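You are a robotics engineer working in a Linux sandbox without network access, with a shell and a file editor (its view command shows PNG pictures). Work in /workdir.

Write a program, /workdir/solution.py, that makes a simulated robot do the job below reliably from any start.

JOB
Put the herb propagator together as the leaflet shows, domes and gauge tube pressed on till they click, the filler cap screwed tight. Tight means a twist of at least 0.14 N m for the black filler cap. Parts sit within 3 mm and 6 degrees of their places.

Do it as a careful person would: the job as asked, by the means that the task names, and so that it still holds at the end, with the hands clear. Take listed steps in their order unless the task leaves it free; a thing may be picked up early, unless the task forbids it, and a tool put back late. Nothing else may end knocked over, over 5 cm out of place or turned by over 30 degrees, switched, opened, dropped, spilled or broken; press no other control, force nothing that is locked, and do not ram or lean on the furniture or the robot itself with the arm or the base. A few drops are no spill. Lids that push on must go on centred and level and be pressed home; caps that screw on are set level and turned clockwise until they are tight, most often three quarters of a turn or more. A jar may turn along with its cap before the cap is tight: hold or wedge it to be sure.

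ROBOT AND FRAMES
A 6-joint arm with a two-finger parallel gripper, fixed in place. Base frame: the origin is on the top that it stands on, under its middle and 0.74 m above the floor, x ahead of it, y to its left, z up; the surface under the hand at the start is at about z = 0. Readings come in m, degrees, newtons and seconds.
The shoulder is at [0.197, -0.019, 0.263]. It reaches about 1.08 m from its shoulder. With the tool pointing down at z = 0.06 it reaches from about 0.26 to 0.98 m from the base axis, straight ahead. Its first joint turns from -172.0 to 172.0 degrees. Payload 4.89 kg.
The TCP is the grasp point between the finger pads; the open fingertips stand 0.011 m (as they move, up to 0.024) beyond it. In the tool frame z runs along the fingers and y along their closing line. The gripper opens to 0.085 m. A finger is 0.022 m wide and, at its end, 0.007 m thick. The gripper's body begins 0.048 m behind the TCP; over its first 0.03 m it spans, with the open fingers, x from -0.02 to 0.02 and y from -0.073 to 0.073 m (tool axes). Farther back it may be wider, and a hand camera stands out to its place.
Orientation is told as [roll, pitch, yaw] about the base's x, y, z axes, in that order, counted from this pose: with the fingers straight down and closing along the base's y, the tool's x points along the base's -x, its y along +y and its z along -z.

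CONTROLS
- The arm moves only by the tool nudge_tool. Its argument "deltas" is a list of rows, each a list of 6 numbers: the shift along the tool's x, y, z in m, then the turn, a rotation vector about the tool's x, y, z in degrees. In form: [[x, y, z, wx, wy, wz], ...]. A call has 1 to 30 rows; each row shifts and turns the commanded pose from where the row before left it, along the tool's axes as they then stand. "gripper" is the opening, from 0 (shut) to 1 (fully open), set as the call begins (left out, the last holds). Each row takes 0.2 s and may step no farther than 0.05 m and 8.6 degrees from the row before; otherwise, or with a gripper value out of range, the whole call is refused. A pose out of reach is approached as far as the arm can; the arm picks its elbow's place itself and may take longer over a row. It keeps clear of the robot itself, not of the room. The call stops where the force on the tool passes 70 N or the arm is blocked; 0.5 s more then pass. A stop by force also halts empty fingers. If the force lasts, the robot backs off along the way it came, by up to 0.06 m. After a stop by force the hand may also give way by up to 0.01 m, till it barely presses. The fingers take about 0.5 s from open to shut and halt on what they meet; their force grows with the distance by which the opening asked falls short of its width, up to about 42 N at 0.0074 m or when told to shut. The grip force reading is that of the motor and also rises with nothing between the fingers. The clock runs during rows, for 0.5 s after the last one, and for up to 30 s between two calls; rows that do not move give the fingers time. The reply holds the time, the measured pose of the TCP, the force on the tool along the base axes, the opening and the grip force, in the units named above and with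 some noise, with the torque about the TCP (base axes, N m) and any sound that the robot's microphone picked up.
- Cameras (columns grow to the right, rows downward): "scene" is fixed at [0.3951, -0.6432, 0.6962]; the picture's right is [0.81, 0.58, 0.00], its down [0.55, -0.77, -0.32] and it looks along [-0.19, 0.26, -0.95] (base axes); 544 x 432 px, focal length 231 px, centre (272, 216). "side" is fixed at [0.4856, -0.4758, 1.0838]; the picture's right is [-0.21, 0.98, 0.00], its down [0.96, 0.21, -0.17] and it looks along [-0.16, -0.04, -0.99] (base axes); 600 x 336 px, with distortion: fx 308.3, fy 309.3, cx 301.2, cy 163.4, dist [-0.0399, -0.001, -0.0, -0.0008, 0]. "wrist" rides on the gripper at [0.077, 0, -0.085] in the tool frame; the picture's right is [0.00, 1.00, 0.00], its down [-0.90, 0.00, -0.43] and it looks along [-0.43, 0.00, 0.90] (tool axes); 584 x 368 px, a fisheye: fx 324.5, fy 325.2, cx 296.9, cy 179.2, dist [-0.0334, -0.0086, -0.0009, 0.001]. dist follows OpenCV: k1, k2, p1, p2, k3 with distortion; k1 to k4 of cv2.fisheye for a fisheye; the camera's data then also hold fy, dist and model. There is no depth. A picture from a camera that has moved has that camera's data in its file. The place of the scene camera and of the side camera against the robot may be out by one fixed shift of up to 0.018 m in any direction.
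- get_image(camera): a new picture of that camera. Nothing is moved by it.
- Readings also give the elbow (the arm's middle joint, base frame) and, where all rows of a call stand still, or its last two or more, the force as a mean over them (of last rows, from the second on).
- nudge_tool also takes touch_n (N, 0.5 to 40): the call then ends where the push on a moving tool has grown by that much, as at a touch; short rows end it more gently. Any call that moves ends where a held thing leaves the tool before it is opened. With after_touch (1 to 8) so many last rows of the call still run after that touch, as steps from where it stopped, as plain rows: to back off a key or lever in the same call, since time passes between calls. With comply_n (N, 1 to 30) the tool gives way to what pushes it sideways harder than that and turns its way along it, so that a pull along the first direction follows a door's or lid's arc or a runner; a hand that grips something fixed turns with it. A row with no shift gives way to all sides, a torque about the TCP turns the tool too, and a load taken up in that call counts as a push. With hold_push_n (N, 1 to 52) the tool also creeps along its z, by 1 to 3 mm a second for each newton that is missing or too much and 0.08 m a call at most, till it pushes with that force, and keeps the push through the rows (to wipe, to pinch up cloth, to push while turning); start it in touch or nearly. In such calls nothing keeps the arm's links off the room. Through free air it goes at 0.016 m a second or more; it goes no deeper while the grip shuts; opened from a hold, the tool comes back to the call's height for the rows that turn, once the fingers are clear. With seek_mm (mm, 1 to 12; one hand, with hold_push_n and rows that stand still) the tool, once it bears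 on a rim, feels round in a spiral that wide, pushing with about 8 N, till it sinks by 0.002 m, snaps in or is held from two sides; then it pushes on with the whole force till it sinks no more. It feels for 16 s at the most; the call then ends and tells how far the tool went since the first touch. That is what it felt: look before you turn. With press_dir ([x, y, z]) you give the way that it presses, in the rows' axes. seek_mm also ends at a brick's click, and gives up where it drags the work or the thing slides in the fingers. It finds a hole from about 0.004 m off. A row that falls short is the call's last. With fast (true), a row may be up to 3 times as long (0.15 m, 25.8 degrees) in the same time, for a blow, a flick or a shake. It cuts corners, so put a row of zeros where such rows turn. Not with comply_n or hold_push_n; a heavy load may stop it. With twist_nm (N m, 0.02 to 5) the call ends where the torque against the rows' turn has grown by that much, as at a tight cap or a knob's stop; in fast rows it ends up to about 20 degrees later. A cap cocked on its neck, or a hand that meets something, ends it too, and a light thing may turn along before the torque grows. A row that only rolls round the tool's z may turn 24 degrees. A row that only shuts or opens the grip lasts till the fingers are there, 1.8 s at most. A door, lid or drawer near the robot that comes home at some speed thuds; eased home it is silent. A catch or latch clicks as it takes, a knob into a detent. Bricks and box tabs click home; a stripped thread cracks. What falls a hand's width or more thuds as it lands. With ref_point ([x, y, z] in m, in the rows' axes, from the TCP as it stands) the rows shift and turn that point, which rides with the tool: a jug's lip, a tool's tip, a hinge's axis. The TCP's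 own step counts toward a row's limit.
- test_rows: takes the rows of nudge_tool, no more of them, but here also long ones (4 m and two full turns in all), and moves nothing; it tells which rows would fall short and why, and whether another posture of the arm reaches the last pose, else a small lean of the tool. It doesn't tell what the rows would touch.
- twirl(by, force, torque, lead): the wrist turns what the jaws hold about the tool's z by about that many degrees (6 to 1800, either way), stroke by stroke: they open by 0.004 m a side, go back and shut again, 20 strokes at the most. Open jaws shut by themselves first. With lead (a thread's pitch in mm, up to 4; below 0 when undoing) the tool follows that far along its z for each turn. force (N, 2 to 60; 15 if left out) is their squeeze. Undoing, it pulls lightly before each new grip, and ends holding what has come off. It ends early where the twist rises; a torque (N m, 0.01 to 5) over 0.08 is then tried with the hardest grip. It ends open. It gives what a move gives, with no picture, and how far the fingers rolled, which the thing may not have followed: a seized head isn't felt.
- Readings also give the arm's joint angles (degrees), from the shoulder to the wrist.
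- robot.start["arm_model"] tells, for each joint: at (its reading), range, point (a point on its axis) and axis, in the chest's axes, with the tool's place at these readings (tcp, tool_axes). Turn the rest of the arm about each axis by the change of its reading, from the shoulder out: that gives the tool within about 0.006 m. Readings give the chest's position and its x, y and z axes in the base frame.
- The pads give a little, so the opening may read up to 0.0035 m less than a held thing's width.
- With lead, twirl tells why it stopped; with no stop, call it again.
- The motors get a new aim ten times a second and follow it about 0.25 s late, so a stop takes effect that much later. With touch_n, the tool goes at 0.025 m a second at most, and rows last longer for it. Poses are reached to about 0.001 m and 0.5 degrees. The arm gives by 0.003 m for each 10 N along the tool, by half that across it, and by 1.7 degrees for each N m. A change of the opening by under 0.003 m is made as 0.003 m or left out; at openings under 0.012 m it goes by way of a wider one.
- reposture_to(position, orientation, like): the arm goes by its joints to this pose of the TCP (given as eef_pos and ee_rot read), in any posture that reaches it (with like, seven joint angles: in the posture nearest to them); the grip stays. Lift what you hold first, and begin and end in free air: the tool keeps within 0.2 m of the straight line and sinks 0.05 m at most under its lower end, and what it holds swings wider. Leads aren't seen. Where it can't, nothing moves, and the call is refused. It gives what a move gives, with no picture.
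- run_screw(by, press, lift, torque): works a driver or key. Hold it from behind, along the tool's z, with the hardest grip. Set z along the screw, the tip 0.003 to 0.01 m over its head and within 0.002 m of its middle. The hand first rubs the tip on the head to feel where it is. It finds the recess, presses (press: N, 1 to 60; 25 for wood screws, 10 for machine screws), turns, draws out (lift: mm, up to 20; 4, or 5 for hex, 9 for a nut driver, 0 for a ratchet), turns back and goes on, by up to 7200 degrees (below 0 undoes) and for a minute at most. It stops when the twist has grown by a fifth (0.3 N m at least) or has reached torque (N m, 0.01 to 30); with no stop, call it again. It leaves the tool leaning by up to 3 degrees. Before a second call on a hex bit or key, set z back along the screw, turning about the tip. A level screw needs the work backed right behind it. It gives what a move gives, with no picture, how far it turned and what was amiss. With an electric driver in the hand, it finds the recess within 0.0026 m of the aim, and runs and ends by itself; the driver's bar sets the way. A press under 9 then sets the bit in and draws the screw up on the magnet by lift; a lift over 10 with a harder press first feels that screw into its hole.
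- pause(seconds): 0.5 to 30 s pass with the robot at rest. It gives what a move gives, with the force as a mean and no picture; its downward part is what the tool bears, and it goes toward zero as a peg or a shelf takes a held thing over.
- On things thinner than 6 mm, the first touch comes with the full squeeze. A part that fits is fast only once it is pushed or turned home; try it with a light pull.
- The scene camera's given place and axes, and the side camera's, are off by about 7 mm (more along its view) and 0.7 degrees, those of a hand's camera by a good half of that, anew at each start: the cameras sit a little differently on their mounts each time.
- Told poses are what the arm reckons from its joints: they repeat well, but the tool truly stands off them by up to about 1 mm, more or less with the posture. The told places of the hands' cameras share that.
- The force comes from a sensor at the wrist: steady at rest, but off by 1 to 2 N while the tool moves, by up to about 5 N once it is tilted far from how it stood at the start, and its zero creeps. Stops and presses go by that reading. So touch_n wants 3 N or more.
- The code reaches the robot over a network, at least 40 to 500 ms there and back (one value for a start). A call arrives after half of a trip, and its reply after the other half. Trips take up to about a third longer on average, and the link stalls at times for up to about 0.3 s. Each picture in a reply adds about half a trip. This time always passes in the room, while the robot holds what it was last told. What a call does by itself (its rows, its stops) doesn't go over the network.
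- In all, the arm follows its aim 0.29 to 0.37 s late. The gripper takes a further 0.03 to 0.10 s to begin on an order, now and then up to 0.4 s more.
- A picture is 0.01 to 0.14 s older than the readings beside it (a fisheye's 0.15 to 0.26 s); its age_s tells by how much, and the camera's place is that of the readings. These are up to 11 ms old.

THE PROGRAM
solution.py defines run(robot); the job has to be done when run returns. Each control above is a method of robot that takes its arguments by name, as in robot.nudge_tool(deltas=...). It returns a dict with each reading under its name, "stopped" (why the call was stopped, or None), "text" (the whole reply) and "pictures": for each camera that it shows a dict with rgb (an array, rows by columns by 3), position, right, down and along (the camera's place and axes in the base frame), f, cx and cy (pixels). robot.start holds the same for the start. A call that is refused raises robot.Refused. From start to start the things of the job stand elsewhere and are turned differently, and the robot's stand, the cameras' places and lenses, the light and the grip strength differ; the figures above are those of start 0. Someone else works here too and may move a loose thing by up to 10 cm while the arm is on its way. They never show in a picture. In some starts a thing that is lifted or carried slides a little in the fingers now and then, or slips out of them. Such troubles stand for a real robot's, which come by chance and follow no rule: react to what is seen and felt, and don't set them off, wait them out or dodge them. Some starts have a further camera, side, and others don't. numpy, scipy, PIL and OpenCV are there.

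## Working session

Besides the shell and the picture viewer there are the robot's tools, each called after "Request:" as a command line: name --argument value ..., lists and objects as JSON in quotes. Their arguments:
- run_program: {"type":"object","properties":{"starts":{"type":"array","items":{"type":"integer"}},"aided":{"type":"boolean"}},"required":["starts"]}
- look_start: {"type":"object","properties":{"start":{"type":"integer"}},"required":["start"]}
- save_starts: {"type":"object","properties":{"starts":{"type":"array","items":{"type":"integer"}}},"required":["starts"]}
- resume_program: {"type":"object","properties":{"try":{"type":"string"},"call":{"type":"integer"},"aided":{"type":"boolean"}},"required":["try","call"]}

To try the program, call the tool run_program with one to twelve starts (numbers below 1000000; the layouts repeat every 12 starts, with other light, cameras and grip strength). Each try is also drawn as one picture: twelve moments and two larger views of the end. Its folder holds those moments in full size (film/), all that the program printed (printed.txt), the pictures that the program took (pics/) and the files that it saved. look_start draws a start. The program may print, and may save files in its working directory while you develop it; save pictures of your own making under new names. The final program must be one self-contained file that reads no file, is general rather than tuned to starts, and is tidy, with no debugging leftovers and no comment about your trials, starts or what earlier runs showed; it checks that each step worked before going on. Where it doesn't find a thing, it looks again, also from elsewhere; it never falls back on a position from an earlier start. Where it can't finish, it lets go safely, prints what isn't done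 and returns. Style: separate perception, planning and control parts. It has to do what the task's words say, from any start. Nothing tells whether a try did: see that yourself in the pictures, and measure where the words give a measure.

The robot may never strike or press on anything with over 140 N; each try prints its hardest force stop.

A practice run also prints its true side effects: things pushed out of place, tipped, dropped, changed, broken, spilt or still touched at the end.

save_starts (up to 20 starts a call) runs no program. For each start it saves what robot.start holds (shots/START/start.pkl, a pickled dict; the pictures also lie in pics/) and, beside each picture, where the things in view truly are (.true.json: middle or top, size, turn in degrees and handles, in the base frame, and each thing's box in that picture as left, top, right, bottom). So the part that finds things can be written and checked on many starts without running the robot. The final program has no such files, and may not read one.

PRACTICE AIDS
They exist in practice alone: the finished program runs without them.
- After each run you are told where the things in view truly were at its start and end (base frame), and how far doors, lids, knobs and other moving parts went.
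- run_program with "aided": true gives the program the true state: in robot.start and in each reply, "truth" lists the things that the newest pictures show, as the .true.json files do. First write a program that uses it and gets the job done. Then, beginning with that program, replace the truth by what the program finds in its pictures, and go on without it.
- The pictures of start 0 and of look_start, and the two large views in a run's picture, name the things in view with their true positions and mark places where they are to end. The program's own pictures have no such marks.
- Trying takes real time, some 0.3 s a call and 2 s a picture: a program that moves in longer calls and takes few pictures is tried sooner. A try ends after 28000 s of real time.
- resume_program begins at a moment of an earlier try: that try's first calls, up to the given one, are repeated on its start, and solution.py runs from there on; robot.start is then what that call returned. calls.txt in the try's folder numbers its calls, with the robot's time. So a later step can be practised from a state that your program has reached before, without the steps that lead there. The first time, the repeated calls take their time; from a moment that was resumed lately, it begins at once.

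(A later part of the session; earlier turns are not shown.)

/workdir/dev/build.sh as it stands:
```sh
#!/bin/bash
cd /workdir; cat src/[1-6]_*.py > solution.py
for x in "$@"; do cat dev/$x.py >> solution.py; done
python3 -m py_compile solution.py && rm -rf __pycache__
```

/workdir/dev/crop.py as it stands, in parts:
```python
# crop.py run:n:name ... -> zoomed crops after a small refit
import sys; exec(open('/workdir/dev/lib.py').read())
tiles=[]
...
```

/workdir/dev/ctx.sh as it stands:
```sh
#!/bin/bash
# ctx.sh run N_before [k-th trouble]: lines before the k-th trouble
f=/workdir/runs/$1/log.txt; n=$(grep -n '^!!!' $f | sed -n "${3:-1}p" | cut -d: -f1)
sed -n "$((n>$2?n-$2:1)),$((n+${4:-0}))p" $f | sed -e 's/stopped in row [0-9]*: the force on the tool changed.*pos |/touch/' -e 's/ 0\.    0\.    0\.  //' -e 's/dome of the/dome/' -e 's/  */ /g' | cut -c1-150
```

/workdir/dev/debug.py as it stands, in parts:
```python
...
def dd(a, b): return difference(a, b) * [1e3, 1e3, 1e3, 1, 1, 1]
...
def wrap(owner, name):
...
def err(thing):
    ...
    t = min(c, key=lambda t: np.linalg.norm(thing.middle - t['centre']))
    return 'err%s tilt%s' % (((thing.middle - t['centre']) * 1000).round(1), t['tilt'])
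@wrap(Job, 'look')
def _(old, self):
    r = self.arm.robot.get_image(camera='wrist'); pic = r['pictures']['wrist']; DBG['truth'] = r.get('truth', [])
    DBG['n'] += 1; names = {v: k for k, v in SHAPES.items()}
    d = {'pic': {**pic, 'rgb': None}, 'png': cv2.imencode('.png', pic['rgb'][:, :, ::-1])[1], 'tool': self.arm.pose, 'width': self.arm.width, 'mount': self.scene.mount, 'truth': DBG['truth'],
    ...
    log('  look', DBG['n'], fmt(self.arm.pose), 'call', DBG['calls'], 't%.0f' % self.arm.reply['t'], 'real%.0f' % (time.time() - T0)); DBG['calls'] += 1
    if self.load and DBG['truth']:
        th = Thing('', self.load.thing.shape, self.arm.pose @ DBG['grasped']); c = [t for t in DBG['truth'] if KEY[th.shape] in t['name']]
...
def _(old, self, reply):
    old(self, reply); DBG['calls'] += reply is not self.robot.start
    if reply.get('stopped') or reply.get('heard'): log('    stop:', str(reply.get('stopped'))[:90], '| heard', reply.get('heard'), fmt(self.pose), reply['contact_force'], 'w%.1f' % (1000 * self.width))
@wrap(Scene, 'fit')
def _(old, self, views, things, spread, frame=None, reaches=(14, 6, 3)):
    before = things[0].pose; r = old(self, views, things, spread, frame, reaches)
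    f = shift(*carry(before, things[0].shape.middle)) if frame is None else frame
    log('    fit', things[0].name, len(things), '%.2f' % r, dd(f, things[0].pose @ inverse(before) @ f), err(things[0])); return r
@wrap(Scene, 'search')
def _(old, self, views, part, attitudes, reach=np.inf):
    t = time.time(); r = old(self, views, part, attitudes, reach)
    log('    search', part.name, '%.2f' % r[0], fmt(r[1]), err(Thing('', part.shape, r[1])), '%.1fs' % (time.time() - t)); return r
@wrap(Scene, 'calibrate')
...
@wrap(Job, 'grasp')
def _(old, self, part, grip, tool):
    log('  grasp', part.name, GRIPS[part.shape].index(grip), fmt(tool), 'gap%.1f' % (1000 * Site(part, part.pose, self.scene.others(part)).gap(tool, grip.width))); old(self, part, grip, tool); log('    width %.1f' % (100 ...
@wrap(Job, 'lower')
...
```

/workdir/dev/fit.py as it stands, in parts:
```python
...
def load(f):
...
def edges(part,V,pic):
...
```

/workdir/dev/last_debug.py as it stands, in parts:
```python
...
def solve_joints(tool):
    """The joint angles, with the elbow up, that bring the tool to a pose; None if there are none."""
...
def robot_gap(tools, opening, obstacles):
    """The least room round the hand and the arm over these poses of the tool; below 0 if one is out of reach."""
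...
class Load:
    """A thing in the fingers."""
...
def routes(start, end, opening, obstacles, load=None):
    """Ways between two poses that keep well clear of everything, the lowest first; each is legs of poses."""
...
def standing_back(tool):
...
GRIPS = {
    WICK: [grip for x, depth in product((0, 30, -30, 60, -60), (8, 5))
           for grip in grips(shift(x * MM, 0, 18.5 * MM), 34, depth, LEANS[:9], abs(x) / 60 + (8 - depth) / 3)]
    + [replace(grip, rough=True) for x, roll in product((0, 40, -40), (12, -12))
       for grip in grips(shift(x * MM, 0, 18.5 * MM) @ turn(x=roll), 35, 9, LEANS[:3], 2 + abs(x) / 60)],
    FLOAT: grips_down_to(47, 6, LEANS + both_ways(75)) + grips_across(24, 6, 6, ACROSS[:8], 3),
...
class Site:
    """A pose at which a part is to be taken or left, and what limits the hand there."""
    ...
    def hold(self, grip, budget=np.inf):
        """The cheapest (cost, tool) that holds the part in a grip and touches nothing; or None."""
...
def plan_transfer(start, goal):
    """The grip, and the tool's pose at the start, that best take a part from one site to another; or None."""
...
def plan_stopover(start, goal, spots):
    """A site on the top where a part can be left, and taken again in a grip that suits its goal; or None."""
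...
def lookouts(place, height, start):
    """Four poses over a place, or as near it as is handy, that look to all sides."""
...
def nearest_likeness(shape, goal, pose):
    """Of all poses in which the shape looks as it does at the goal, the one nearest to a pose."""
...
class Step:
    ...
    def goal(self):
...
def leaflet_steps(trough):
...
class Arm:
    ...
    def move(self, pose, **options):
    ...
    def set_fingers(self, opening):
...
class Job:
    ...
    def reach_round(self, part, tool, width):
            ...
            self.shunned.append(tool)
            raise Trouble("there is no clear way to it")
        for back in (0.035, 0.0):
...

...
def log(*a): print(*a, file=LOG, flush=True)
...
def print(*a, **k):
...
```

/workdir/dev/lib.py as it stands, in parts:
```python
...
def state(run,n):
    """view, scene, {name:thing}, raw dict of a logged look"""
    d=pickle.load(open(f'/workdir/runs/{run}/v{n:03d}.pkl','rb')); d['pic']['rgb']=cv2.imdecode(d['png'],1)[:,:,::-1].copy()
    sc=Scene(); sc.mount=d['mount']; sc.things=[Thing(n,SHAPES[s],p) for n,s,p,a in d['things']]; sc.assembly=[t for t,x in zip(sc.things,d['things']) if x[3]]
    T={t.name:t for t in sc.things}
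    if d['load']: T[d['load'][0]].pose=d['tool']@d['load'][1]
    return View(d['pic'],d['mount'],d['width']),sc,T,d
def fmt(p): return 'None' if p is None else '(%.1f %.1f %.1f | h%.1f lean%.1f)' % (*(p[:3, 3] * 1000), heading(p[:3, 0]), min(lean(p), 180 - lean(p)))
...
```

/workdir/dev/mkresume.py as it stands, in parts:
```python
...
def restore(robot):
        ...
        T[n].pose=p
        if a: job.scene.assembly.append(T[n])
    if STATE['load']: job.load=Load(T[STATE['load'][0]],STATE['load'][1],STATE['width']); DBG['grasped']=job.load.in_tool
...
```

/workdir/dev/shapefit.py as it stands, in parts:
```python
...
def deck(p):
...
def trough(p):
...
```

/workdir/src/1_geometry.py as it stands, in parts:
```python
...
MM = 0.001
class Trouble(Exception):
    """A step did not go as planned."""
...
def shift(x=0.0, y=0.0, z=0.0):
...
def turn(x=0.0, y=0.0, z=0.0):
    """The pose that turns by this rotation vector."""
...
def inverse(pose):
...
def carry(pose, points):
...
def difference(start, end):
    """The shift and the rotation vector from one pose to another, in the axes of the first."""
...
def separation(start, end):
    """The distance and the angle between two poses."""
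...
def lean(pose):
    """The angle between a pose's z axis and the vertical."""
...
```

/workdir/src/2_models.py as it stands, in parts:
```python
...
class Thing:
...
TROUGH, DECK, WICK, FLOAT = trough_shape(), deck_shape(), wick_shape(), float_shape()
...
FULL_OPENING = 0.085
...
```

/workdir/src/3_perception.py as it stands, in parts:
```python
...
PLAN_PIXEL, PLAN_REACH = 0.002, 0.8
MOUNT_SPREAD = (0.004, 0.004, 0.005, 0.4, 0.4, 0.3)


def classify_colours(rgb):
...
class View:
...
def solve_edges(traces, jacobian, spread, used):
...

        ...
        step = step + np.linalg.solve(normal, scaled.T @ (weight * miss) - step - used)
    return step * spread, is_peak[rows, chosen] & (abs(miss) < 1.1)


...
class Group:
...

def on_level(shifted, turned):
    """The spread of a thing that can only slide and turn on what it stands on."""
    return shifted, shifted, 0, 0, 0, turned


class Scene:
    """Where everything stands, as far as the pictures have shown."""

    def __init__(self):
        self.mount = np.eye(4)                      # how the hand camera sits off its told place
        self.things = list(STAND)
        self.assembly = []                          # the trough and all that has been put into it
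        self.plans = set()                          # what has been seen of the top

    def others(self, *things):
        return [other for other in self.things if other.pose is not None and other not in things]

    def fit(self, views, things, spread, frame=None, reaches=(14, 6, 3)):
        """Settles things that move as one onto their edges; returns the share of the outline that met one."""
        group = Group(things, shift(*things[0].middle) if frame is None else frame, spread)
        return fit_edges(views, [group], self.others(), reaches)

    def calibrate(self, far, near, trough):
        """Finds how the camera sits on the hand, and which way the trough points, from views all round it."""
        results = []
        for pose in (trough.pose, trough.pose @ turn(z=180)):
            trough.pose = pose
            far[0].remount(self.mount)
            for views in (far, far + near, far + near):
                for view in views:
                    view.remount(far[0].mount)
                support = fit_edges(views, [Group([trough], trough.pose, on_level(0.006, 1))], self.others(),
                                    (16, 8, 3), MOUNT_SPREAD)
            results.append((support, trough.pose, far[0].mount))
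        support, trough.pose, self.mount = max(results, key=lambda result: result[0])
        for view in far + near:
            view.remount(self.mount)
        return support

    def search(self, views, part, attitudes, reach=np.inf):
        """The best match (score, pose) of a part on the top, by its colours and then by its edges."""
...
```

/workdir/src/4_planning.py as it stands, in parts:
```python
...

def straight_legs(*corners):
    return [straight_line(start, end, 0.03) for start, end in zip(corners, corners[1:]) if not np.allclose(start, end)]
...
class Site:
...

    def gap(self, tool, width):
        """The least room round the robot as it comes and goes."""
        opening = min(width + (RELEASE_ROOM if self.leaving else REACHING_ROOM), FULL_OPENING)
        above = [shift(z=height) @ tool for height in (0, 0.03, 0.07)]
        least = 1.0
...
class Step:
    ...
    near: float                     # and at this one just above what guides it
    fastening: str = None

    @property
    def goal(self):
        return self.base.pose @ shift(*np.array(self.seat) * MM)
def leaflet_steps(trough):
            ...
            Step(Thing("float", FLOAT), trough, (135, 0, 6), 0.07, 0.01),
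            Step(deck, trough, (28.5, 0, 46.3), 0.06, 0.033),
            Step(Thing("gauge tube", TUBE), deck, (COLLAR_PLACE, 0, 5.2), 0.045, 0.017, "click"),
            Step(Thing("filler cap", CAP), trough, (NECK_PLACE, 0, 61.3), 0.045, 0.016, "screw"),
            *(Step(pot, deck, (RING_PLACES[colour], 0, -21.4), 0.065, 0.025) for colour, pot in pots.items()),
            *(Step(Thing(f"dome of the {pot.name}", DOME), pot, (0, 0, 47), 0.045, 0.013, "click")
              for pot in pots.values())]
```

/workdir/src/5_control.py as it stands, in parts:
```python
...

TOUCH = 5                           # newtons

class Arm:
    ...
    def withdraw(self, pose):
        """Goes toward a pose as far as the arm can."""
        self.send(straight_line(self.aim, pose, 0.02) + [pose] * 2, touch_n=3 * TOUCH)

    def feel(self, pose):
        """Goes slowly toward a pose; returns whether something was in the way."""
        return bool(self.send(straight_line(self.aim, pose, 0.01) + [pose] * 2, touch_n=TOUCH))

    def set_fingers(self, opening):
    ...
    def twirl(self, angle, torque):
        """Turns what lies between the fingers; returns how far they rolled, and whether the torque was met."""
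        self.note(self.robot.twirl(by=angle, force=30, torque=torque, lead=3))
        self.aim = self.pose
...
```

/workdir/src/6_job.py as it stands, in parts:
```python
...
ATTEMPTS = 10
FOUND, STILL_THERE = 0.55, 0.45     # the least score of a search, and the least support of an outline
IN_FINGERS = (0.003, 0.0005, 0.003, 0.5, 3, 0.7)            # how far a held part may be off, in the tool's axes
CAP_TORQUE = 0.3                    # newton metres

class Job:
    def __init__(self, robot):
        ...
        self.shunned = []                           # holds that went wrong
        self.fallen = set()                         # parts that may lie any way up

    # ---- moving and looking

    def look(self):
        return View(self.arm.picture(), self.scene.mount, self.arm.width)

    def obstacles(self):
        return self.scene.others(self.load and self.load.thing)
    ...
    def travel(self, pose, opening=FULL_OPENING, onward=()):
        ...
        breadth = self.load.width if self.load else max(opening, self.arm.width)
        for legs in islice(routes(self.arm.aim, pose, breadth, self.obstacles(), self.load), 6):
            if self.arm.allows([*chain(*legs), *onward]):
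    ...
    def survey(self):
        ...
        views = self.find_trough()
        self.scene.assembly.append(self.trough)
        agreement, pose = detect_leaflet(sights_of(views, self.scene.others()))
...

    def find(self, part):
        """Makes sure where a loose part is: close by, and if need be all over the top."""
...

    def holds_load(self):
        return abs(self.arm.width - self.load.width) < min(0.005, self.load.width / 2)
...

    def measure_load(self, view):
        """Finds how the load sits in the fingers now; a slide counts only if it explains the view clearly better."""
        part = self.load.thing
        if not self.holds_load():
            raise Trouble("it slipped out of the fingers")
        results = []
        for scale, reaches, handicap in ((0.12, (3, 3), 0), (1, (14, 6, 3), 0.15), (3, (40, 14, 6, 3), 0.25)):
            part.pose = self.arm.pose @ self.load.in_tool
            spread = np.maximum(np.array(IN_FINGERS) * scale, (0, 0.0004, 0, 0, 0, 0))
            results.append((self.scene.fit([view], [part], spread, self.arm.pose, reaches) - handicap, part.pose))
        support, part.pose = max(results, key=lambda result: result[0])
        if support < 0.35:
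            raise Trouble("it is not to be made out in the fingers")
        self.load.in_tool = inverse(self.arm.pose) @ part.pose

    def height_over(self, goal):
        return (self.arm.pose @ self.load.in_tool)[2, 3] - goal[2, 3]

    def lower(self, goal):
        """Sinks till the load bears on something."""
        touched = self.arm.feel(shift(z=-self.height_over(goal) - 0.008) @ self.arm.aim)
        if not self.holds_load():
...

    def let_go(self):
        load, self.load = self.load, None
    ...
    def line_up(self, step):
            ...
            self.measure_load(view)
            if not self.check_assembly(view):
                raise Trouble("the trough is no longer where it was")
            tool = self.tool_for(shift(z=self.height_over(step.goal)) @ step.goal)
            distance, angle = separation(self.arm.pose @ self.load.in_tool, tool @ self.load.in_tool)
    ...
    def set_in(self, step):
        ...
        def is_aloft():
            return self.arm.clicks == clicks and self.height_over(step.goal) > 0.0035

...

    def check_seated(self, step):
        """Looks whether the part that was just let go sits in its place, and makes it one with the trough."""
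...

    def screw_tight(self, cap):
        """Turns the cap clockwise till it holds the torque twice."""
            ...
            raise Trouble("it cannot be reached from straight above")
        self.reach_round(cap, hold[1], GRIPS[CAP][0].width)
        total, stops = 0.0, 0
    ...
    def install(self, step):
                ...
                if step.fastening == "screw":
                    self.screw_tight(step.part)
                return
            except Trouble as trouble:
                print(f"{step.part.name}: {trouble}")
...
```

View /workdir/dev/a.png

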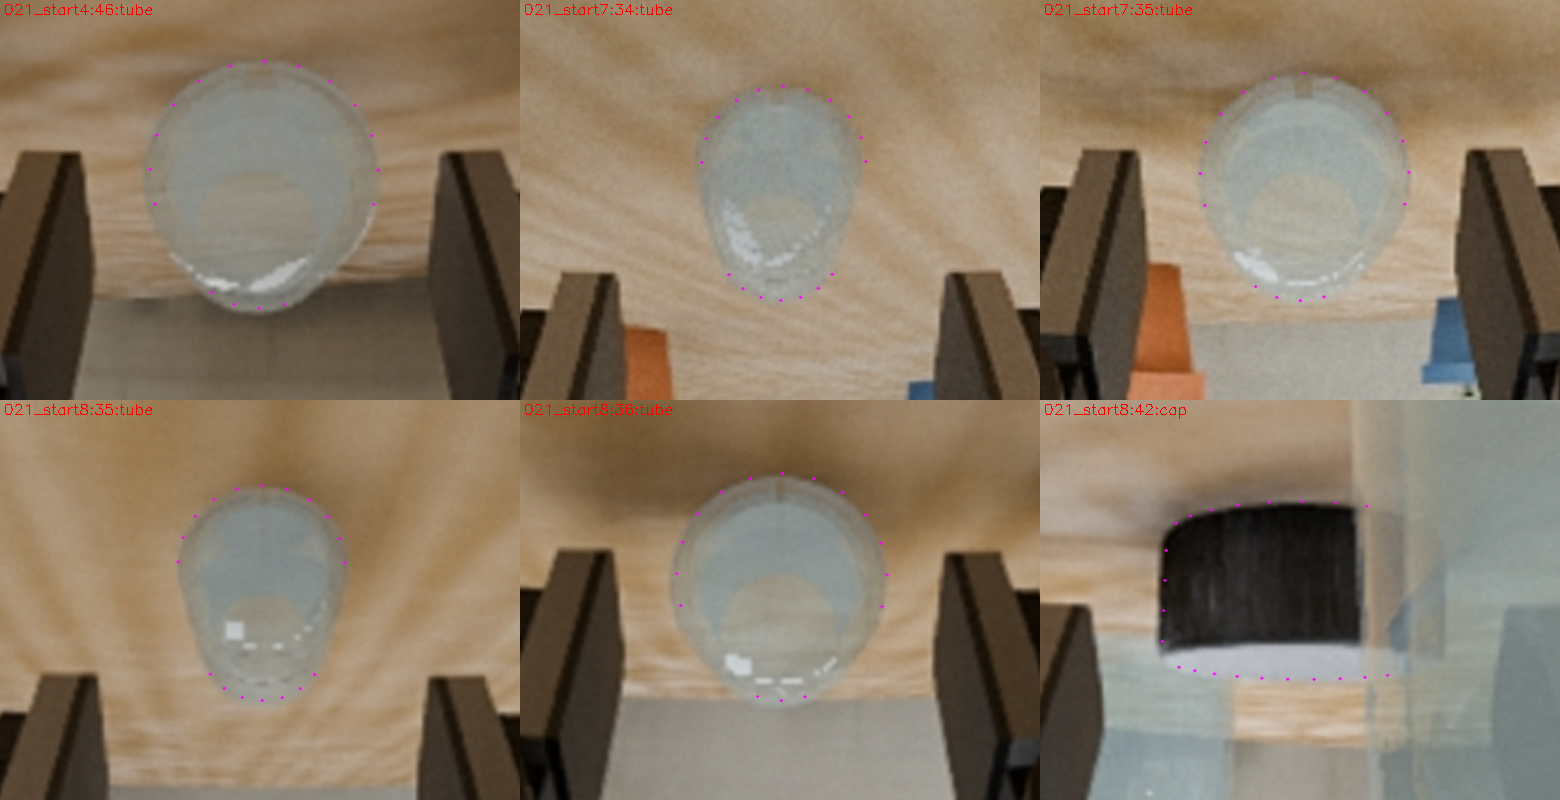

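```bash
cd /workdir && dev/ctx.sh 021_start8 6 2 12; cat > dev/t.py <<'E'
exec(open('/workdir/dev/lib.py').read())
import re
L=open('/workdir/runs/021_start8/log.txt').read(); i=L.index('no clear way'); n=int(re.findall(r'look (\d+)',L[:i])[-1]); print(n)
v,sc,T,d=state('021_start8',n); part=T['dome of the blue pot']; s,part.pose=sc.search([v],part,[np.eye(4)],.13)
steps=leaflet_steps(T['trough']); st=steps[-1]; st.base.pose=T['blue pot'].pose
grip,tool=plan_transfer(Site(part,part.pose,sc.others(part)),Site(part,st.goal,sc.others(part),True,True))
end=standing_back(tool); start=d['tool']; ob=sc.others()
print(fmt(start),solve_joints(start),robot_gap([start],.085,ob)); print(fmt(end),solve_joints(end),robot_gap([end],.085,ob),robot_gap([end],.032,ob))
for w in (.085,.032):
    t=time.time(); print(w,len(list(islice(routes(start,end,w,ob),1))),time.time()-t)
    home=lookouts(T['trough'].middle,.3,start)[1]
    print(' from home',len(list(islice(routes(home,end,w,ob),1))),'to home',len(list(islice(routes(start,home,w,ob),1))))
E
python3 dev/t.py
```

```text
 look 63 (499.5 -604.7 96.9 | h120.2 lean0.3) call 214 t388 real313
 fit blue pot 1 0.89 [ 0.33 -0.18 0. ] err[ 0.7 -0.3 0. ] tilt0
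 look 64 (499.6 -605.2 62.3 | h120.2 lean0.3) call 216 t391 real315
 fit blue pot 1 0.92 [-0.01 0.18 0. ] err[ 0.6 -0.1 0. ] tilt0
 width 55.6
 stop: stopped in row 7: the held thing left the tool; the commanded pose is now the measured one | heard None (449.1 -605.3 177.4 | h116.5 lean0.1) [
!!! blue pot: the arm stopped on its way (stopped in row 7: the held thing left the tool; the commanded pose is now the measured one)
 look 65 (439.4 -589.4 148.1 | h120.0 lean0.2) call 222 t397 real319
 search blue pot 0.81 (488.7 -610.7 17.1 | h-158.3 lean75.4) err[ 1. -0.5 -0.6] tilt76 0.4s
 grasp blue pot 8 (432.6 -633.0 41.0 | h21.7 lean30.4) gap7.9
 look 66 (416.0 -639.3 70.4 | h22.0 lean30.3) call 226 t404 real324
 fit blue pot 1 0.92 [-0.15 0.54 0. -0. -0. 0. ] err[ 0.9 0. -0.6] tilt76
 look 67 (431.9 -632.5 40.8 | h22.0 lean30.3) call 228 t407 real326
 fit blue pot 1 0.84 [ 0.32 0.4 0. -0. 0. 0.09] err[ 1.2 0.4 -0.6] tilt76
 width 56.0
 look 68 (171.5 -483.7 155.1 | h16.4 lean45.2) call 232 t415 real332
 INHAND blue pot moved(tool) [-1.1 -0.2 0.6] tilt 1 vs 0 w55.6
 fit blue pot 1 0.65 [-0.3 0.18 -0.22 -0. 0.03 0. ] err[ 1.2 -0. 0. ] tilt1
 fit blue pot 1 0.87 [-1.08 0.51 0.78 -0.25 -0.3 0.31] err[-0. -1. -0.1] tilt1
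85Traceback (most recent call last):
  File "/workdir/dev/t.py", line 6, in <module>
    grip,tool=plan_transfer(Site(part,part.pose,sc.others(part)),Site(part,st.goal,sc.others(part),True,True))
    ^^^^^^^^^
TypeError: cannot unpack non-iterable NoneType object
```

```bash
cd /workdir && dev/ctx.sh 021_start8 8 3 9 | cut -c1-120; cat > dev/t.py <<'E'
exec(open('/workdir/dev/lib.py').read())
v,sc,T,d=state('021_start8',85); part=T['dome of the blue pot']; s,part.pose=sc.search([v],part,[np.eye(4)],.13)
steps=leaflet_steps(T['trough']); st=steps[-1]; st.base.pose=T['blue pot'].pose
S=Site(part,part.pose,sc.others(part)); print([(i,S.hold(g) and round(S.hold(g)[0],1)) for i,g in enumerate(GRIPS[DOME]) if S.hold(g)])
tool=S.hold(GRIPS[DOME][11])[1]
end=standing_back(tool); start=d['tool']; ob=sc.others()
print(fmt(start),solve_joints(start),robot_gap([start],.085,ob)); print(fmt(end),solve_joints(end),robot_gap([end],.085,ob),robot_gap([end],.032,ob))
for w in (.085,.032):
    t=time.time(); print(w,len(list(islice(routes(start,end,w,ob),1))),time.time()-t)
    home=lookouts(T['trough'].middle,.3,start)[1]
    print(' from home',len(list(islice(routes(home,end,w,ob),1))),'to home',len(list(islice(routes(start,home,w,ob),1))))
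print(d['width'])
E
python3 dev/t.py
```

```text
 press 20 {} [ 0.5 -0.6 -3.7] [1.36, 2.41, 17.5]
 look 84 (218.2 -567.1 225.7 | h91.5 lean19.9) call 288 t494 real403
 fit trough 10 0.78 [-0.17 -0.22 0.06] err[ 1. -1.2 0.1] tilt0
 fit dome yellow pot 1 0.84 [ 0.38 -1.03 -0. ] err[ 0.2 -0.8 -0.1] tilt0
== dome blue pot call 289
 look 85 (-45.5 -308.4 146.9 | h73.2 lean46.1) call 291 t498 real407
 search dome blue pot 0.89 (-142.8 -274.7 0.0 | h0.0 lean0.0) err[-0.8 -0.7 0. ] tilt0 0.2s
 grasp dome blue pot 11 (-138.6 -290.1 69.5 | h105.0 lean75.0) gap4.4
!!! dome blue pot: there is no clear way to it
 look 86 (-46.6 -308.2 146.9 | h73.2 lean46.1) call 294 t502 real414
 search dome blue pot 0.86 (-142.5 -274.6 0.0 | h0.0 lean0.0) err[-0.5 -0.6 0. ] tilt0 0.2s
 grasp dome blue pot 11 (-138.4 -290.1 69.5 | h105.0 lean75.0) gap4.4
!!! dome blue pot: there is no clear way to it
 look 87 (-46.6 -308.2 146.9 | h73.2 lean46.1) call 297 t506 real419
 search dome blue pot 0.89 (-142.6 -274.6 0.0 | h0.0 lean0.0) err[-0.6 -0.6 0. ] tilt0 0.2s
 grasp dome blue pot 11 (-138.4 -290.0 69.5 | h105.0 lean75.0) gap4.4
!!! dome blue pot: there is no clear way to it
 look 88 (-46.6 -308.2 146.9 | h73.2 lean46.1) call 300 t510 real423
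[(11, np.float64(11.6))]
(-45.5 -308.4 146.9 | h73.2 lean46.1) [-104.0538   11.3491  135.5651  125.4676  131.8481    3.4844] 0.022891296632733288
(-118.6 -364.8 90.2 | h105.0 lean75.0) [-114.1664   46.8387   94.5731   70.4771  127.594   -11.9058] 0.007607212336814953 0.007607212336814953
0.085 0 0.38590383529663086
 from home 1 to home 1
0.032 0 0.3527860641479492
 from home 1 to home 1
0.0852
```

```bash
cd /workdir && python3 - <<'E'
p='src/3_perception.py'; s=open(p).read()

# agreement tolerance that grows at close range
s=s.replace("    return step * spread, is_peak[rows, chosen] & (abs(miss) < 1.1)\n",
"""    tolerance = np.concatenate([np.maximum(1.1, 0.35 * MM * np.linalg.norm(trace.gradient, axis=1)) for trace in traces])
    return step * spread, is_peak[rows, chosen] & (abs(miss) < tolerance)
""")
i=s.index("def on_level(")
s=s[:i]+'''def on_level(shifted, turned):
    """The spread of a thing that can only slide and turn on what it stands on."""
    return shifted, shifted, 0, 0, 0, turned


@dataclass
class Guess:
    """How things may have moved since they were last seen."""
    spread: tuple                   # along and about the base's axes, or else those of the tool
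    reaches: tuple                  # in pixels, round by round
    handicap: float = 0.0           # by how much it must fit better than a smaller move
    in_tool: bool = False


STANDING = [Guess(on_level(0.0006, 0.3), (4, 3)), Guess(on_level(0.0025, 1.5), (16, 6, 3), 0.12)]
IN_PLAY = [Guess(on_level(0.0006, 0.15), (4, 3)), Guess(on_level(0.0018, 0.5), (14, 6, 3), 0.08)]
SNUG = [Guess(on_level(0.0004, 0.1), (3, 3))]
ASKEW = STANDING + [Guess((0.003, 0.003, 0.003, 4, 4, 2), (20, 8, 3), 0.2)]
HELD = [Guess((0.0001, 0.0001, 0.0006, 0.1, 0.1, 0.1), (4, 3)),
        Guess((0.0001, 0.0001, 0.004, 0.1, 0.1, 0.1), (24, 6, 3), 0.06),
        Guess((0.003, 0.0004, 0.003, 0.5, 3, 0.7), (14, 6, 3), 0.15, True),
        Guess((0.009, 0.001, 0.009, 1.5, 9, 2), (40, 14, 6, 3), 0.25, True)]


class Scene:
    """Where everything stands, as far as the pictures have shown."""

    def __init__(self):
        self.mount = np.eye(4)                      # how the hand camera sits off its told place
        self.things = list(STAND)
        self.assembly = {}                          # the trough and all in it, each with what it sits on
        self.plans = set()                          # what has been seen of the top

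    def others(self, *things):
        return [other for other in self.things if other.pose is not None and other not in things]

    def with_riders(self, thing):
        """A thing and all that sits on it."""
        return [thing, *chain(*(self.with_riders(part) for part, base in self.assembly.items() if base is thing))]

    def fit(self, views, things, spread, frame, reaches):
        """Lays things that move as one onto their edges; returns the share of the outline that met one."""
        return fit_edges(views, [Group(things, frame, spread)], self.others(), reaches)

    def settle(self, view, things, guesses, tool=None):
        """Follows things that move as one by the guess that best explains a view; returns its support."""
        before, best = [thing.pose for thing in things], (-1.0, 0.0, None)
        for guess in guesses:
            if best[0] < 0.95 - guess.handicap:
                frame = tool if guess.in_tool else shift(*things[0].middle)
                support = self.fit([view], things, guess.spread, frame, guess.reaches)
                best = max(best, (support - guess.handicap, support, [thing.pose for thing in things]),
                           key=lambda result: result[0])
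                place(things, before)
        place(things, best[2] if best[1] > LEAST_SUPPORT else before)
        return best[1]

    def follow_assembly(self, view, base):
        """Follows the assembly as a whole, then the deck within its play, and last the base of the next part."""
        whole = list(self.assembly)
        support = self.settle(view, whole, STANDING)
        decked = [part for deck in whole if deck.shape is DECK for part in self.with_riders(deck)]
        if decked and support > LEAST_SUPPORT:
            self.settle(view, [thing for thing in whole if thing not in decked], IN_PLAY)
            self.settle(view, decked, IN_PLAY)
            if base in decked[1:]:
                self.settle(view, self.with_riders(base), SNUG)
        return support

    def calibrate(self, far, near, trough):
        """Finds how the camera sits on the hand, and which way the trough points, from views all round it."""
        results = []
        for pose in (trough.pose, trough.pose @ turn(z=180)):
            trough.pose = pose
            far[0].remount(self.mount)
            for views in (far, far + near, far + near):
                for view in views:
                    view.remount(far[0].mount)
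                support = fit_edges(views, [Group([trough], trough.pose, on_level(0.006, 1))], self.others(),
                                    (16, 8, 3), MOUNT_SPREAD)
            results.append((support, trough.pose, far[0].mount))
        support, trough.pose, self.mount = max(results, key=lambda result: result[0])
        for view in far + near:
            view.remount(self.mount)
        return support

    def search(self, views, part, attitudes, reach=np.inf):
        """The best match (score, pose) of a part on the top, by its colours and then by its edges."""
        others, floor = self.others(part), 0.0
        if part in self.assembly:
            others, floor = self.others(*self.assembly), part.pose[2, 3]
        sights, best = sights_of(views, others), (0.0, None)
        self.plans.update(view.plan for view in views)
        near = part.middle if reach < np.inf else None
        for attitude in attitudes:
            matches = detect(sights, part.shape, attitude, near, reach, floor)
            for agreement, pose in matches[:3]:
                if agreement < max(0.2, 0.6 * matches[0][0]):
                    break
                centre = shift(*carry(pose, part.shape.middle))
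                has_ends = part.shape.spin == 1 or lean(attitude) > 45
                for end_for_end in (0, 180) if has_ends else (0,):
                    trial = Thing(part.name, part.shape, centre @ turn(z=end_for_end) @ inverse(centre) @ pose)
                    spread = on_level(0.005, min(8, 0.3 / part.shape.radius))
                    support = fit_edges(views, [Group([trial], centre, spread)], others, (14, 6, 3))
                    score = np.sqrt(support * colour_agreement(sights, part.shape, trial.pose))
                    best = max(best, (score, trial.pose), key=lambda match: match[0])
        return best


def place(things, poses):
    for thing, pose in zip(things, poses):
        thing.pose = pose
'''
s=s.replace("MOUNT_SPREAD = (0.004, 0.004, 0.005, 0.4, 0.4, 0.3)\n","MOUNT_SPREAD = (0.004, 0.004, 0.005, 0.4, 0.4, 0.3)\nLEAST_SUPPORT = 0.4                 # the share of its outline that must meet an edge for a thing to count as seen\n")
s=s.replace("def place(things, poses)","def set_poses(things, poses)").replace("place(things, b","set_poses(things, b")
open(p,'w').write(s)

p='src/4_planning.py'; s=open(p).read()
s=s.replace('''def straight_legs(*corners):''','''def ways(start, end, *conditions):
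    """A few routes between two poses, and then detours by a place in the open."""
    yield from islice(routes(start, end, *conditions), 5)
    ends = solve_joints(start), solve_joints(end)
    for share in (1.0, 0.75, 0.5) if all(joints is not None for joints in ends) else ():
        base, *_, roll = np.mean(ends, 0)
        halt = link_frames((share * base, 15, 100, 115, 90, roll))[-1]
        for there, onward in zip(routes(start, halt, *conditions), islice(routes(halt, end, *conditions), 1)):
            yield there + onward


def straight_legs(*corners):''')
s=s.replace('''    def gap(self, tool, width):
        """The least room round the robot as it comes and goes."""
        opening = min(width + (RELEASE_ROOM if self.leaving else REACHING_ROOM), FULL_OPENING)
''','''    def opening(self, width):
        return min(width + (RELEASE_ROOM if self.leaving else REACHING_ROOM), FULL_OPENING)

    def gap(self, tool, width):
        """The least room round the robot as it comes and goes."""
        opening = self.opening(width)
''')
s=s.replace('''    fastening: str = None

''','''    fastening: str = None
    slack: float = 0.002            # if it bears higher than this, it has missed its seat

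''')
s=s.replace('''5.2), 0.045, 0.017, "click"),''','''5.2), 0.045, 0.017, "click", 0.006),''')
s=s.replace('''61.3), 0.045, 0.016, "screw"),''','''61.3), 0.045, 0.016, "screw", 0.0035),''')
s=s.replace('''0.045, 0.013, "click")''','''0.045, 0.013, "click", 0.0042)''')
s=s.replace('''(28.5, 0, 46.3), 0.06, 0.033),''','''(28.5, 0, 46.3), 0.06, 0.033, slack=0.003),''')
s=s.replace('''0, -21.4), 0.065, 0.025) for colour, pot in pots.items()),''','''0, -21.4), 0.065, 0.025, slack=0.003)
              for colour, pot in pots.items()),''')
open(p,'w').write(s)

p='src/5_control.py'; s=open(p).read()
s=s.replace("TOUCH = 5   ","TOUCH = 4   ")
s=s.replace('''    def feel(self, pose):
        """Goes slowly toward a pose; returns whether something was in the way."""
        return bool(self.send(straight_line(self.aim, pose, 0.01) + [pose] * 2, touch_n=TOUCH))
''','''    def feel(self, pose, stride=0.01):
        """Goes slowly toward a pose, a stride in each row; returns whether something was in the way."""
        return bool(self.send(straight_line(self.aim, pose, stride) + [pose] * 2, touch_n=TOUCH))
''')
s=s.replace("touch_n=3 * TOUCH","touch_n=4 * TOUCH")
s=s.replace("torque=torque, lead=3))","torque=torque, lead=np.copysign(3, angle)))")
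open(p,'w').write(s)
E
python3 - <<'E'
exec(open('/workdir/dev/lib.py').read())
print(fmt(link_frames((0,15,100,115,90,0))[-1]))
E
```

```text
(625.3 134.0 265.9 | h180.0 lean0.0)
```

```bash
cd /workdir && python3 - <<'E'
p='src/6_job.py'; s=open(p).read()
def between(a,b): return s[s.index(a):s.index(b)]
s=s.replace('''FOUND, STILL_THERE = 0.55, 0.45     # the least score of a search, and the least support of an outline
IN_FINGERS = (0.003, 0.0005, 0.003, 0.5, 3, 0.7)            # how far a held part may be off, in the tool's axes
''','''FOUND = 0.55                        # the least score of a search
''')
s=s.replace('''        self.fallen = set()                         # parts that may lie any way up
''','''        self.fallen = set()                         # parts that may lie any way up
        self.lodged = set()                         # parts that were left on the assembly, but not in their place
''')
s=s.replace('''    def look(self):
''','''    def look(self):
        if self.load:
            self.load.thing.pose = self.arm.pose @ self.load.in_tool
''')
s=s.replace("for legs in islice(routes(self.arm.aim, pose, breadth, self.obstacles(), self.load), 6):","for legs in ways(self.arm.aim, pose, breadth, self.obstacles(), self.load):")
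s=s.replace("self.scene.assembly.append(self.trough)","self.scene.assembly[self.trough] = None")
s=s.replace(between("    def find(self, part):","    def holds_load(self):"),'''    def examine(self, part):
        """Looks down on a part that was left on the assembly; returns whether it is still about there."""
        view = self.look_at(part.middle, CLOSE, (), part)
        self.scene.follow_assembly(view, self.trough)
        return self.scene.settle(view, [part], ASKEW) > LEAST_SUPPORT

    def find(self, part):
        """Makes sure where a loose part is: close by, and if need be all over the top."""
        if part in self.lodged and self.examine(part):
            return
        self.lodged.discard(part)
        if part.pose is not None and self.inspect(part, 0.3 if part in self.fallen else 0.13):
            return
        self.fallen.add(part)
        for station in self.stations():
            part.pose = None
            if self.spot(self.look_round(station), part) and self.inspect(part, 0.13):
                return
        part.pose = None
        raise Trouble("it is not to be seen")

    def find_assembly(self):
        """Finds the trough anew, with all that is in it."""
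        things = list(self.scene.assembly)
        key = next((thing for thing in things if thing.shape is DECK), self.trough)
        score, pose = self.scene.search(self.look_round(self.trough.middle), key, [np.eye(4)], 0.15)
        if score > FOUND:
            set_poses(things, [pose @ inverse(key.pose) @ thing.pose for thing in things])

    def check_neighbours(self, view, part):
        """Notes whether a loose thing near a part has been moved."""
        for other in self.scene.others(part, *self.scene.assembly):
            if other.shape in GRIPS and np.linalg.norm(other.middle - part.middle) < 0.25:
                points = carry(other.pose, other.shape.surface)
                if (view.shows(points) & in_sight(points, view.eye, self.scene.others(other))).mean() > 0.7:
                    if self.scene.settle(view, [other], STANDING) < 0.55:
                        self.spot([view], other, 0.13)

    # ---- taking and leaving

    def reach_round(self, part, tool, opening):
        """Brings the open fingers round a part, and watches that it stays where it is meanwhile."""
        if not self.travel(standing_back(tool), opening, [tool]):
            self.shunned.append(tool)
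            raise Trouble("there is no clear way to it")
        for back in (0.035, 0.0):
            if self.arm.feel(tool @ shift(z=-back)):
                self.shunned.append(tool)
                self.fallen.add(part)
                raise Trouble("the hand met something")
            before = part.pose
            support = self.scene.settle(self.look(), [part], STANDING)
            if support < LEAST_SUPPORT or separation(before, part.pose)[0] > 0.006:
                part.pose = before
                raise Trouble("it is no longer where it was")
            tool = part.pose @ inverse(before) @ tool
        if separation(self.arm.pose, tool)[0] > 0.0015:
            self.arm.feel(tool @ inverse(self.arm.pose) @ self.arm.aim)
        return tool

    def grasp(self, site, grip, tool):
        """Shuts the fingers on a part, and looks how it sits in them while its height is still sure."""
        part = site.part
        tool = self.reach_round(part, tool, site.opening(grip.width))
        self.arm.set_fingers(0.0)
        if abs(self.arm.width - grip.width) > 0.004:
            self.arm.set_fingers(site.opening(grip.width))
            self.fallen.add(part)
            raise Trouble("the fingers did not close on it")
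        along, _, deep = difference(self.arm.pose, tool)[:3]
        self.load = Load(part, shift(along, 0, deep) @ inverse(tool) @ part.pose, self.arm.width)
        self.lodged.discard(part)
        self.scene.settle(self.look(), [part], STANDING)
        self.load.in_tool = inverse(self.arm.pose) @ part.pose

    def fetch(self, step):
        """Takes the part in a grip that suits its seat, if need be by way of a better place on the top."""
        part = step.part
        for _ in range(3):
            self.find(part)
            start = self.site(part, leaving=part in self.lodged)
            transfer = plan_transfer(start, self.seat(step))
            if transfer:
                return self.grasp(start, *transfer)
            stopover = plan_stopover(start, self.seat(step), self.free_spots(part))
            if stopover is None:
                break
            self.grasp(start, *plan_transfer(start, stopover))
            self.put_down([stopover.pose])
        raise Trouble("it cannot be gripped where it lies")

''')
s=s.replace(between("    def measure_load(self, view):","    def let_go(self):"),'''    def measure_load(self, view):
        """Finds how the load sits in the fingers now."""
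        if not self.holds_load():
            raise Trouble("it slipped out of the fingers")
        if self.scene.settle(view, [self.load.thing], HELD, self.arm.pose) < LEAST_SUPPORT:
            raise Trouble("it is not to be made out in the fingers")
        self.load.in_tool = inverse(self.arm.pose) @ self.load.thing.pose

    def height_over(self, goal):
        return (self.arm.pose @ self.load.in_tool)[2, 3] - goal[2, 3]

    def lower(self, goal):
        """Sinks gently till the load bears on something."""
        height = self.height_over(goal)
        touched = self.arm.feel(shift(z=-height - 0.008) @ self.arm.aim, max(height / 30, 0.0004))
        if not self.holds_load():
            raise Trouble("it slipped out of the fingers")
        if not touched:
            raise Trouble("it met nothing to bear on")

''')
s=s.replace('''            if not self.check_assembly(view):
                raise Trouble("the trough is no longer where it was")
''','''            before = step.goal
            if self.scene.follow_assembly(view, step.base) < LEAST_SUPPORT or separation(before, step.goal)[0] > 0.008:
                self.find_assembly()
                raise Trouble("the trough is no longer where it was")
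''')
s=s.replace("self.height_over(step.goal) > 0.0035","self.height_over(step.goal) > step.slack")
s=s.replace(between("    def check_seated(self, step):","    def screw_tight(self, cap):"),'''    def is_seated(self, step, view):
        self.scene.follow_assembly(view, step.base)
        seat = step.part.pose = nearest_likeness(step.part.shape, step.goal, step.part.pose)
        if step.fastening == "click":
            return True
        support = self.scene.settle(view, [step.part], STANDING)
        return support > LEAST_SUPPORT and separation(seat, step.part.pose)[0] < 0.0025

    def check_seated(self, step):
        """Looks whether the part that was just let go sits in its place, if in doubt also from elsewhere."""
        view = self.look()
        self.lodged.add(step.part)
        if not self.is_seated(step, view):
            if not self.is_seated(step, self.look_at(step.part.middle, CLOSE, [view], step.part)):
                raise Trouble("it does not sit in its place")
        self.lodged.remove(step.part)

''')
s=s.replace("self.reach_round(cap, hold[1], GRIPS[CAP][0].width)","self.reach_round(cap, hold[1], GRIPS[CAP][0].width + REACHING_ROOM)")
s=s.replace('''                    self.screw_tight(step.part)
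''','''                    self.screw_tight(step.part)
                self.scene.assembly[step.part] = step.base
''')
open(p,'w').write(s)

p='dev/debug.py'; s=open(p).read()
s=s.replace("def _(old, self):\n    r = self.arm.robot.get_image","def _(old, self):\n    if self.load: self.load.thing.pose = self.arm.pose @ self.load.in_tool\n    r = self.arm.robot.get_image")
s=s.replace(s[s.index("@wrap(Scene, 'fit')"):s.index("@wrap(Scene, 'search')")],'''@wrap(Scene, 'fit')
def _(old, self, *a):
    r = old(self, *a); DBG['fits'].append('%.2f' % r); return r
@wrap(Scene, 'settle')
def _(old, self, view, things, guesses, tool=None):
    DBG['fits'] = []; before = things[0].pose; r = old(self, view, things, guesses, tool)
    f = shift(*carry(before, things[0].shape.middle)); d = dd(f, things[0].pose @ inverse(before) @ f)
    log('    fit', things[0].name.replace(' of the', ''), len(things), '/'.join(DBG['fits']), '>%.2f' % r, ' '.join('%.1f' % x for x in (d if tool is not None or guesses is ASKEW else d[[0, 1, 5]])), err(things[0])); return r
''')
s=s.replace("def _(old, self, part, grip, tool):\n    log('  grasp'","def _(old, self, site, grip, tool):\n    part = site.part; DBG['grasped'] = None; log('  grasp'").replace("Site(part, part.pose, self.scene.others(part)).gap(tool, grip.width))); old(self, part, grip, tool)","site.gap(tool, grip.width))); old(self, site, grip, tool)")
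s=s.replace("if self.load and DBG['truth']:","if self.load and DBG['truth'] and DBG['grasped'] is not None:")
s=s.replace("return 'err%s tilt%s' % (((thing.middle - t['centre']) * 1000).round(1), t['tilt'])","return 'err[%.1f %.1f %.1f] tilt%s' % (*(thing.middle - t['centre']) * 1000, t['tilt'])")
s=s.replace("str(reply.get('stopped'))[:90]","str(reply.get('stopped')).replace('stopped in ', '').replace('the force on the tool changed', 'touch')[:45]")
open(p,'w').write(s)

p='dev/lib.py'; s=open(p).read()
s=s.replace("sc.assembly=[t for t,x in zip(sc.things,d['things']) if x[3]]\n    T={t.name:t for t in sc.things}","T={t.name:t for t in sc.things}\n    B={s.part.name:s.base.name for s in leaflet_steps(T['trough'])}; sc.assembly={t:T.get(B.get(t.name)) for t,x in zip(sc.things,d['things']) if x[3]}")
open(p,'w').write(s)
p='dev/mkresume.py'; s=open(p).read()
s=s.replace("job.scene.assembly.append(T[n])","job.scene.assembly[T[n]]={{s.part.name:s.base for s in job.steps}}.get(n)")
open(p,'w').write(s)
E
cat > dev/exp.py <<'E'
def run(robot):
    job=restore(robot); arm=job.arm; step=job.S[job.load.thing.name]
    for p in ('orange pot','yellow pot','blue pot'): job.T[p].pose=job.S[p].goal
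    arm.move(shift(z=.03)@arm.aim); job.line_up(step)
    top=arm.pose.copy(); aim=arm.aim.copy(); log([ (t['name'],t['centre']) for t in DBG['truth'] if 'dome' in t['name'] or 'yellow' in t['name']])
    def force():
        arm.send([arm.aim]*4); return np.r_[arm.reply['mean force'],arm.reply['ft_torque']]
    for dx,dy in ((0,0),(1,0),(-1,0),(0,1),(0,-1),(2,0),(-2,0),(0,2),(0,-2),(3,0),(0,3),(-3,0),(0,-3),(0,0)):
        arm.move(shift(dx*MM,dy*MM,-.004)@aim); f0=force(); p0=arm.pose
        arm.send(straight_line(arm.aim,shift(z=-0.012)@arm.aim,.0004),touch_n=3); h=job.height_over(step.goal)*1000; f1=np.r_[arm.reply['contact_force'],arm.reply['ft_torque']]
        arm.send([shift(z=-0.0005)@arm.aim]*1); f2=force()
        log('T',dx,dy,'bears %.1f'%h,'at',((p0-top)[:2,3]*1000).round(1),((arm.pose-top)[:2,3]*1000).round(1),'F',(f1-f0).round(2),(f2-f0).round(2),arm.clicks)
        if arm.clicks: return
        arm.move(shift(z=0.008)@arm.aim)
        if dy: v=job.look()
E
python3 dev/mkresume.py 021_start4 89 && dev/build.sh debug state exp
```

```text
(no output)
```

Request:
resume_program --try "runs/021_start4" --call 305 --aided true

```text
start 4: the program ran to its end; ended at 895 s after 97 calls; force stops 0; side effects: gr dome0 is still touched; picture: runs/023_start4/film.png
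truly, at the start (base frame, m): green herb trough middle [0.551, -0.137, 0.035], turned -179.0 degrees; felt wick bar middle [0.86, -0.349, 0.009], turned 143.0 degrees; red float middle [0.282, -0.131, 0.034], turned -116.0 degrees; cream pot deck middle [0.521, -0.258, 0.01], turned 179.0 degrees; orange basil pot middle [0.787, -0.177, 0.033], turned 57.0 degrees; yellow thyme pot middle [0.934, -0.074, 0.033], turned -123.0 degrees; blue mint pot middle [0.642, 0.07, 0.033], turned -4.0 degrees; clear dome middle [0.355, 0.049, 0.031], turned -123.0 degrees; clear dome middle [0.075, -0.251, 0.031], turned 74.0 degrees; clear dome middle [0.571, -0.026, 0.031], turned -86.0 degrees; clear gauge tube middle [0.162, -0.142, 0.013], turned 97.0 degrees; black filler cap middle [0.229, -0.025, 0.008], turned 28.0 degrees
truly, at the end (base frame, m): green herb trough middle [0.548, -0.136, 0.035], turned -180.0 degrees; red float middle [0.412, -0.137, 0.04], turned -70.0 degrees; cream pot deck middle [0.518, -0.137, 0.056], turned -180.0 degrees; orange basil pot middle [0.62, -0.137, 0.058], turned 57.0 degrees; yellow thyme pot middle [0.546, -0.137, 0.058], turned -136.0 degrees; blue mint pot middle [0.474, -0.137, 0.058], turned -33.0 degrees; clear dome middle [0.547, -0.137, 0.115], turned -138.0 degrees; clear dome middle [0.075, -0.251, 0.031], turned 74.0 degrees; clear dome middle [0.62, -0.137, 0.103], turned -100.0 degrees; clear gauge tube middle [0.412, -0.137, 0.076], turned 61.0 degrees; black filler cap middle [0.688, -0.135, 0.065], turned -132.0 degrees; herb propagator leaflet middle [0.515, -0.438, 0.133], turned 175.0 degrees
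```

```bash
cd /workdir && grep -v 'stop:\|look' runs/023_start4/log.txt | sed -e 's/  */ /g' | cut -c1-200
```

```text
 INHAND dome of the yellow pot moved(tool) [0.2 0.9 0.2] tilt 0 vs 0 w13.6
 fit dome yellow pot 1 0.58/0.60/0.61/0.62 >0.58 0.0 0.0 0.2 -0.0 0.0 0.0 err[-0.3 -0.8 0.5] tilt0
 fit trough 10 0.61/0.60 >0.61 -0.2 -0.0 0.2 err[-2.5 -1.9 0.1] tilt0
 fit trough 4 0.90 >0.90 -0.0 1.6 -0.2 err[-2.5 -0.3 0.1] tilt0
 fit pot deck 6 0.81/0.80 >0.81 0.0 -0.2 -0.2 err[-0.4 -0.4 -0.2] tilt0
 fit yellow pot 1 0.44 >0.44 0.2 -0.3 -0.0 err[0.3 0.6 -0.1] tilt0
 INHAND dome of the yellow pot moved(tool) [-0.6 1.2 0.5] tilt 0 vs 0 w13.6
 fit dome yellow pot 1 0.64/0.64/0.64/0.64 >0.64 -0.0 0.0 -0.6 0.0 -0.0 0.0 err[-1.2 -0.7 0.2] tilt0
 fit trough 10 0.84 >0.84 -0.2 -0.0 -0.2 err[-2.7 -0.3 0.1] tilt0
 fit trough 4 0.94 >0.94 -0.0 0.1 -0.0 err[-2.7 -0.2 0.1] tilt0
 fit pot deck 6 0.81/0.80 >0.81 -0.0 -0.1 -0.0 err[-0.7 -0.5 -0.2] tilt0
 fit yellow pot 1 0.66 >0.66 0.2 -0.2 -0.0 err[0.2 0.1 -0.1] tilt0
[('yellow thyme pot', [0.546, -0.138, 0.058]), ('clear dome', [0.547, -0.137, 0.116]), ('clear dome', [0.075, -0.251, 0.031]), ('clear dome', [0.62, -0.137, 0.103])]
T 0 0 bears 1.3 at [-0.2 0. ] [ 0.1 -0.2] F [-0.34 0.21 0.47 -0.01 -0.04 0.01] [-0.02 0.12 0.27 0.02 -0.03 0. ] 0
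T 1 0 bears 4.6 at [2.2 1.1] [2.1 1.1] F [0.11 0.06 0.87 0.02 0.02 0.01] [ 0.31 -0.09 0.89 0.03 0. 0.01] 0
T -1 0 bears 1.4 at [ 0.1 -0.1] [ 0.2 -0.5] F [-0.55 0.39 0.78 -0.02 -0.05 -0.01] [-0.22 0.27 0.53 -0.07 -0.01 0. ] 0
T 0 1 bears 4.3 at [1.1 1.4] [1.1 1.5] F [ 0.13 -0.04 1.19 -0.04 -0.01 0. ] [-0.32 0.02 0.91 -0.02 -0.03 0.01] 0
 INHAND dome of the yellow pot moved(tool) [ 0.1 0.6 -0.1] tilt 0 vs 0 w13.6
T 0 -1 bears 1.2 at [ 0.7 -0.8] [ 0.4 -0.7] F [-0.2 -0.36 0.44 0.1 -0.03 0.03] [ 0.05 -0.39 0.64 0.07 -0.01 0.02] 0
 INHAND dome of the yellow pot moved(tool) [-0.3 0.8 -0.3] tilt 0 vs 0 w13.6
T 2 0 bears 4.9 at [3.2 0.7] [3.1 1. ] F [ 0.15 -0.14 1.27 0.03 -0.01 0. ] [ 0.08 0.12 0.94 -0.01 0. 0.01] 0
T -2 0 bears 1.5 at [-1.1 -0.1] [-0.8 0. ] F [-0.81 0.31 0.3 0. -0.08 0.02] [-0.69 0.28 0.01 -0.06 -0.08 0.01] 0
T 0 2 bears 5.1 at [0.8 2.6] [0.7 2.5] F [ 0.09 -0.06 1.31 -0.05 -0.04 0. ] [-0.23 0. 1.03 -0.05 -0.1 0.01] 0
 INHAND dome of the yellow pot moved(tool) [-0.1 0.5 -0.2] tilt 0 vs 0 w13.6
T 0 -2 bears 5.1 at [ 1.6 -1.9] [ 1.6 -1.9] F [ 0.17 -0.27 0.31 0. -0.01 0.01] [ 0.07 -0.32 0.12 0.06 -0.05 0.01] 0
 INHAND dome of the yellow pot moved(tool) [-0.3 0.7 0.3] tilt 0 vs 0 w13.6
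T 3 0 bears 4.8 at [4.1 0.2] [3.8 0. ] F [ 0.26 0.5 0.43 -0.05 0.05 0.01] [ 0.23 0.57 0.41 -0.04 0.09 0.02] 0
T 0 3 bears 5.0 at [0.8 3.4] [0.8 3.5] F [-0.45 -0.29 0.38 0.05 -0.09 0.01] [-0.74 -0.02 0.28 -0.05 -0.14 0.01] 0
 INHAND dome of the yellow pot moved(tool) [-0.1 0.5 0. ] tilt 0 vs 0 w13.6
T -3 0 bears 4.2 at [-2.2 0.6] [-2.1 0.6] F [ 0.12 -0.59 0.98 0.06 0.02 0. ] [ 0.08 -0.18 0.4 -0.03 0. 0. ] 0
T 0 -3 bears 4.8 at [ 1.5 -3.5] [ 1.1 -3.1] F [-0.32 -0.12 1.09 0.03 -0.08 0.01] [-0.25 -0.48 0.71 0.07 -0.09 0. ] 0
 INHAND dome of the yellow pot moved(tool) [-0.4 1.4 0.4] tilt 0 vs 0 w13.6
T 0 0 bears 3.9 at [1. 0.3] [0.8 0.2] F [0.34 0.05 0.4 0.01 0.07 0.01] [-0.08 -0.04 0.45 0.05 0.05 0.01] 0
```

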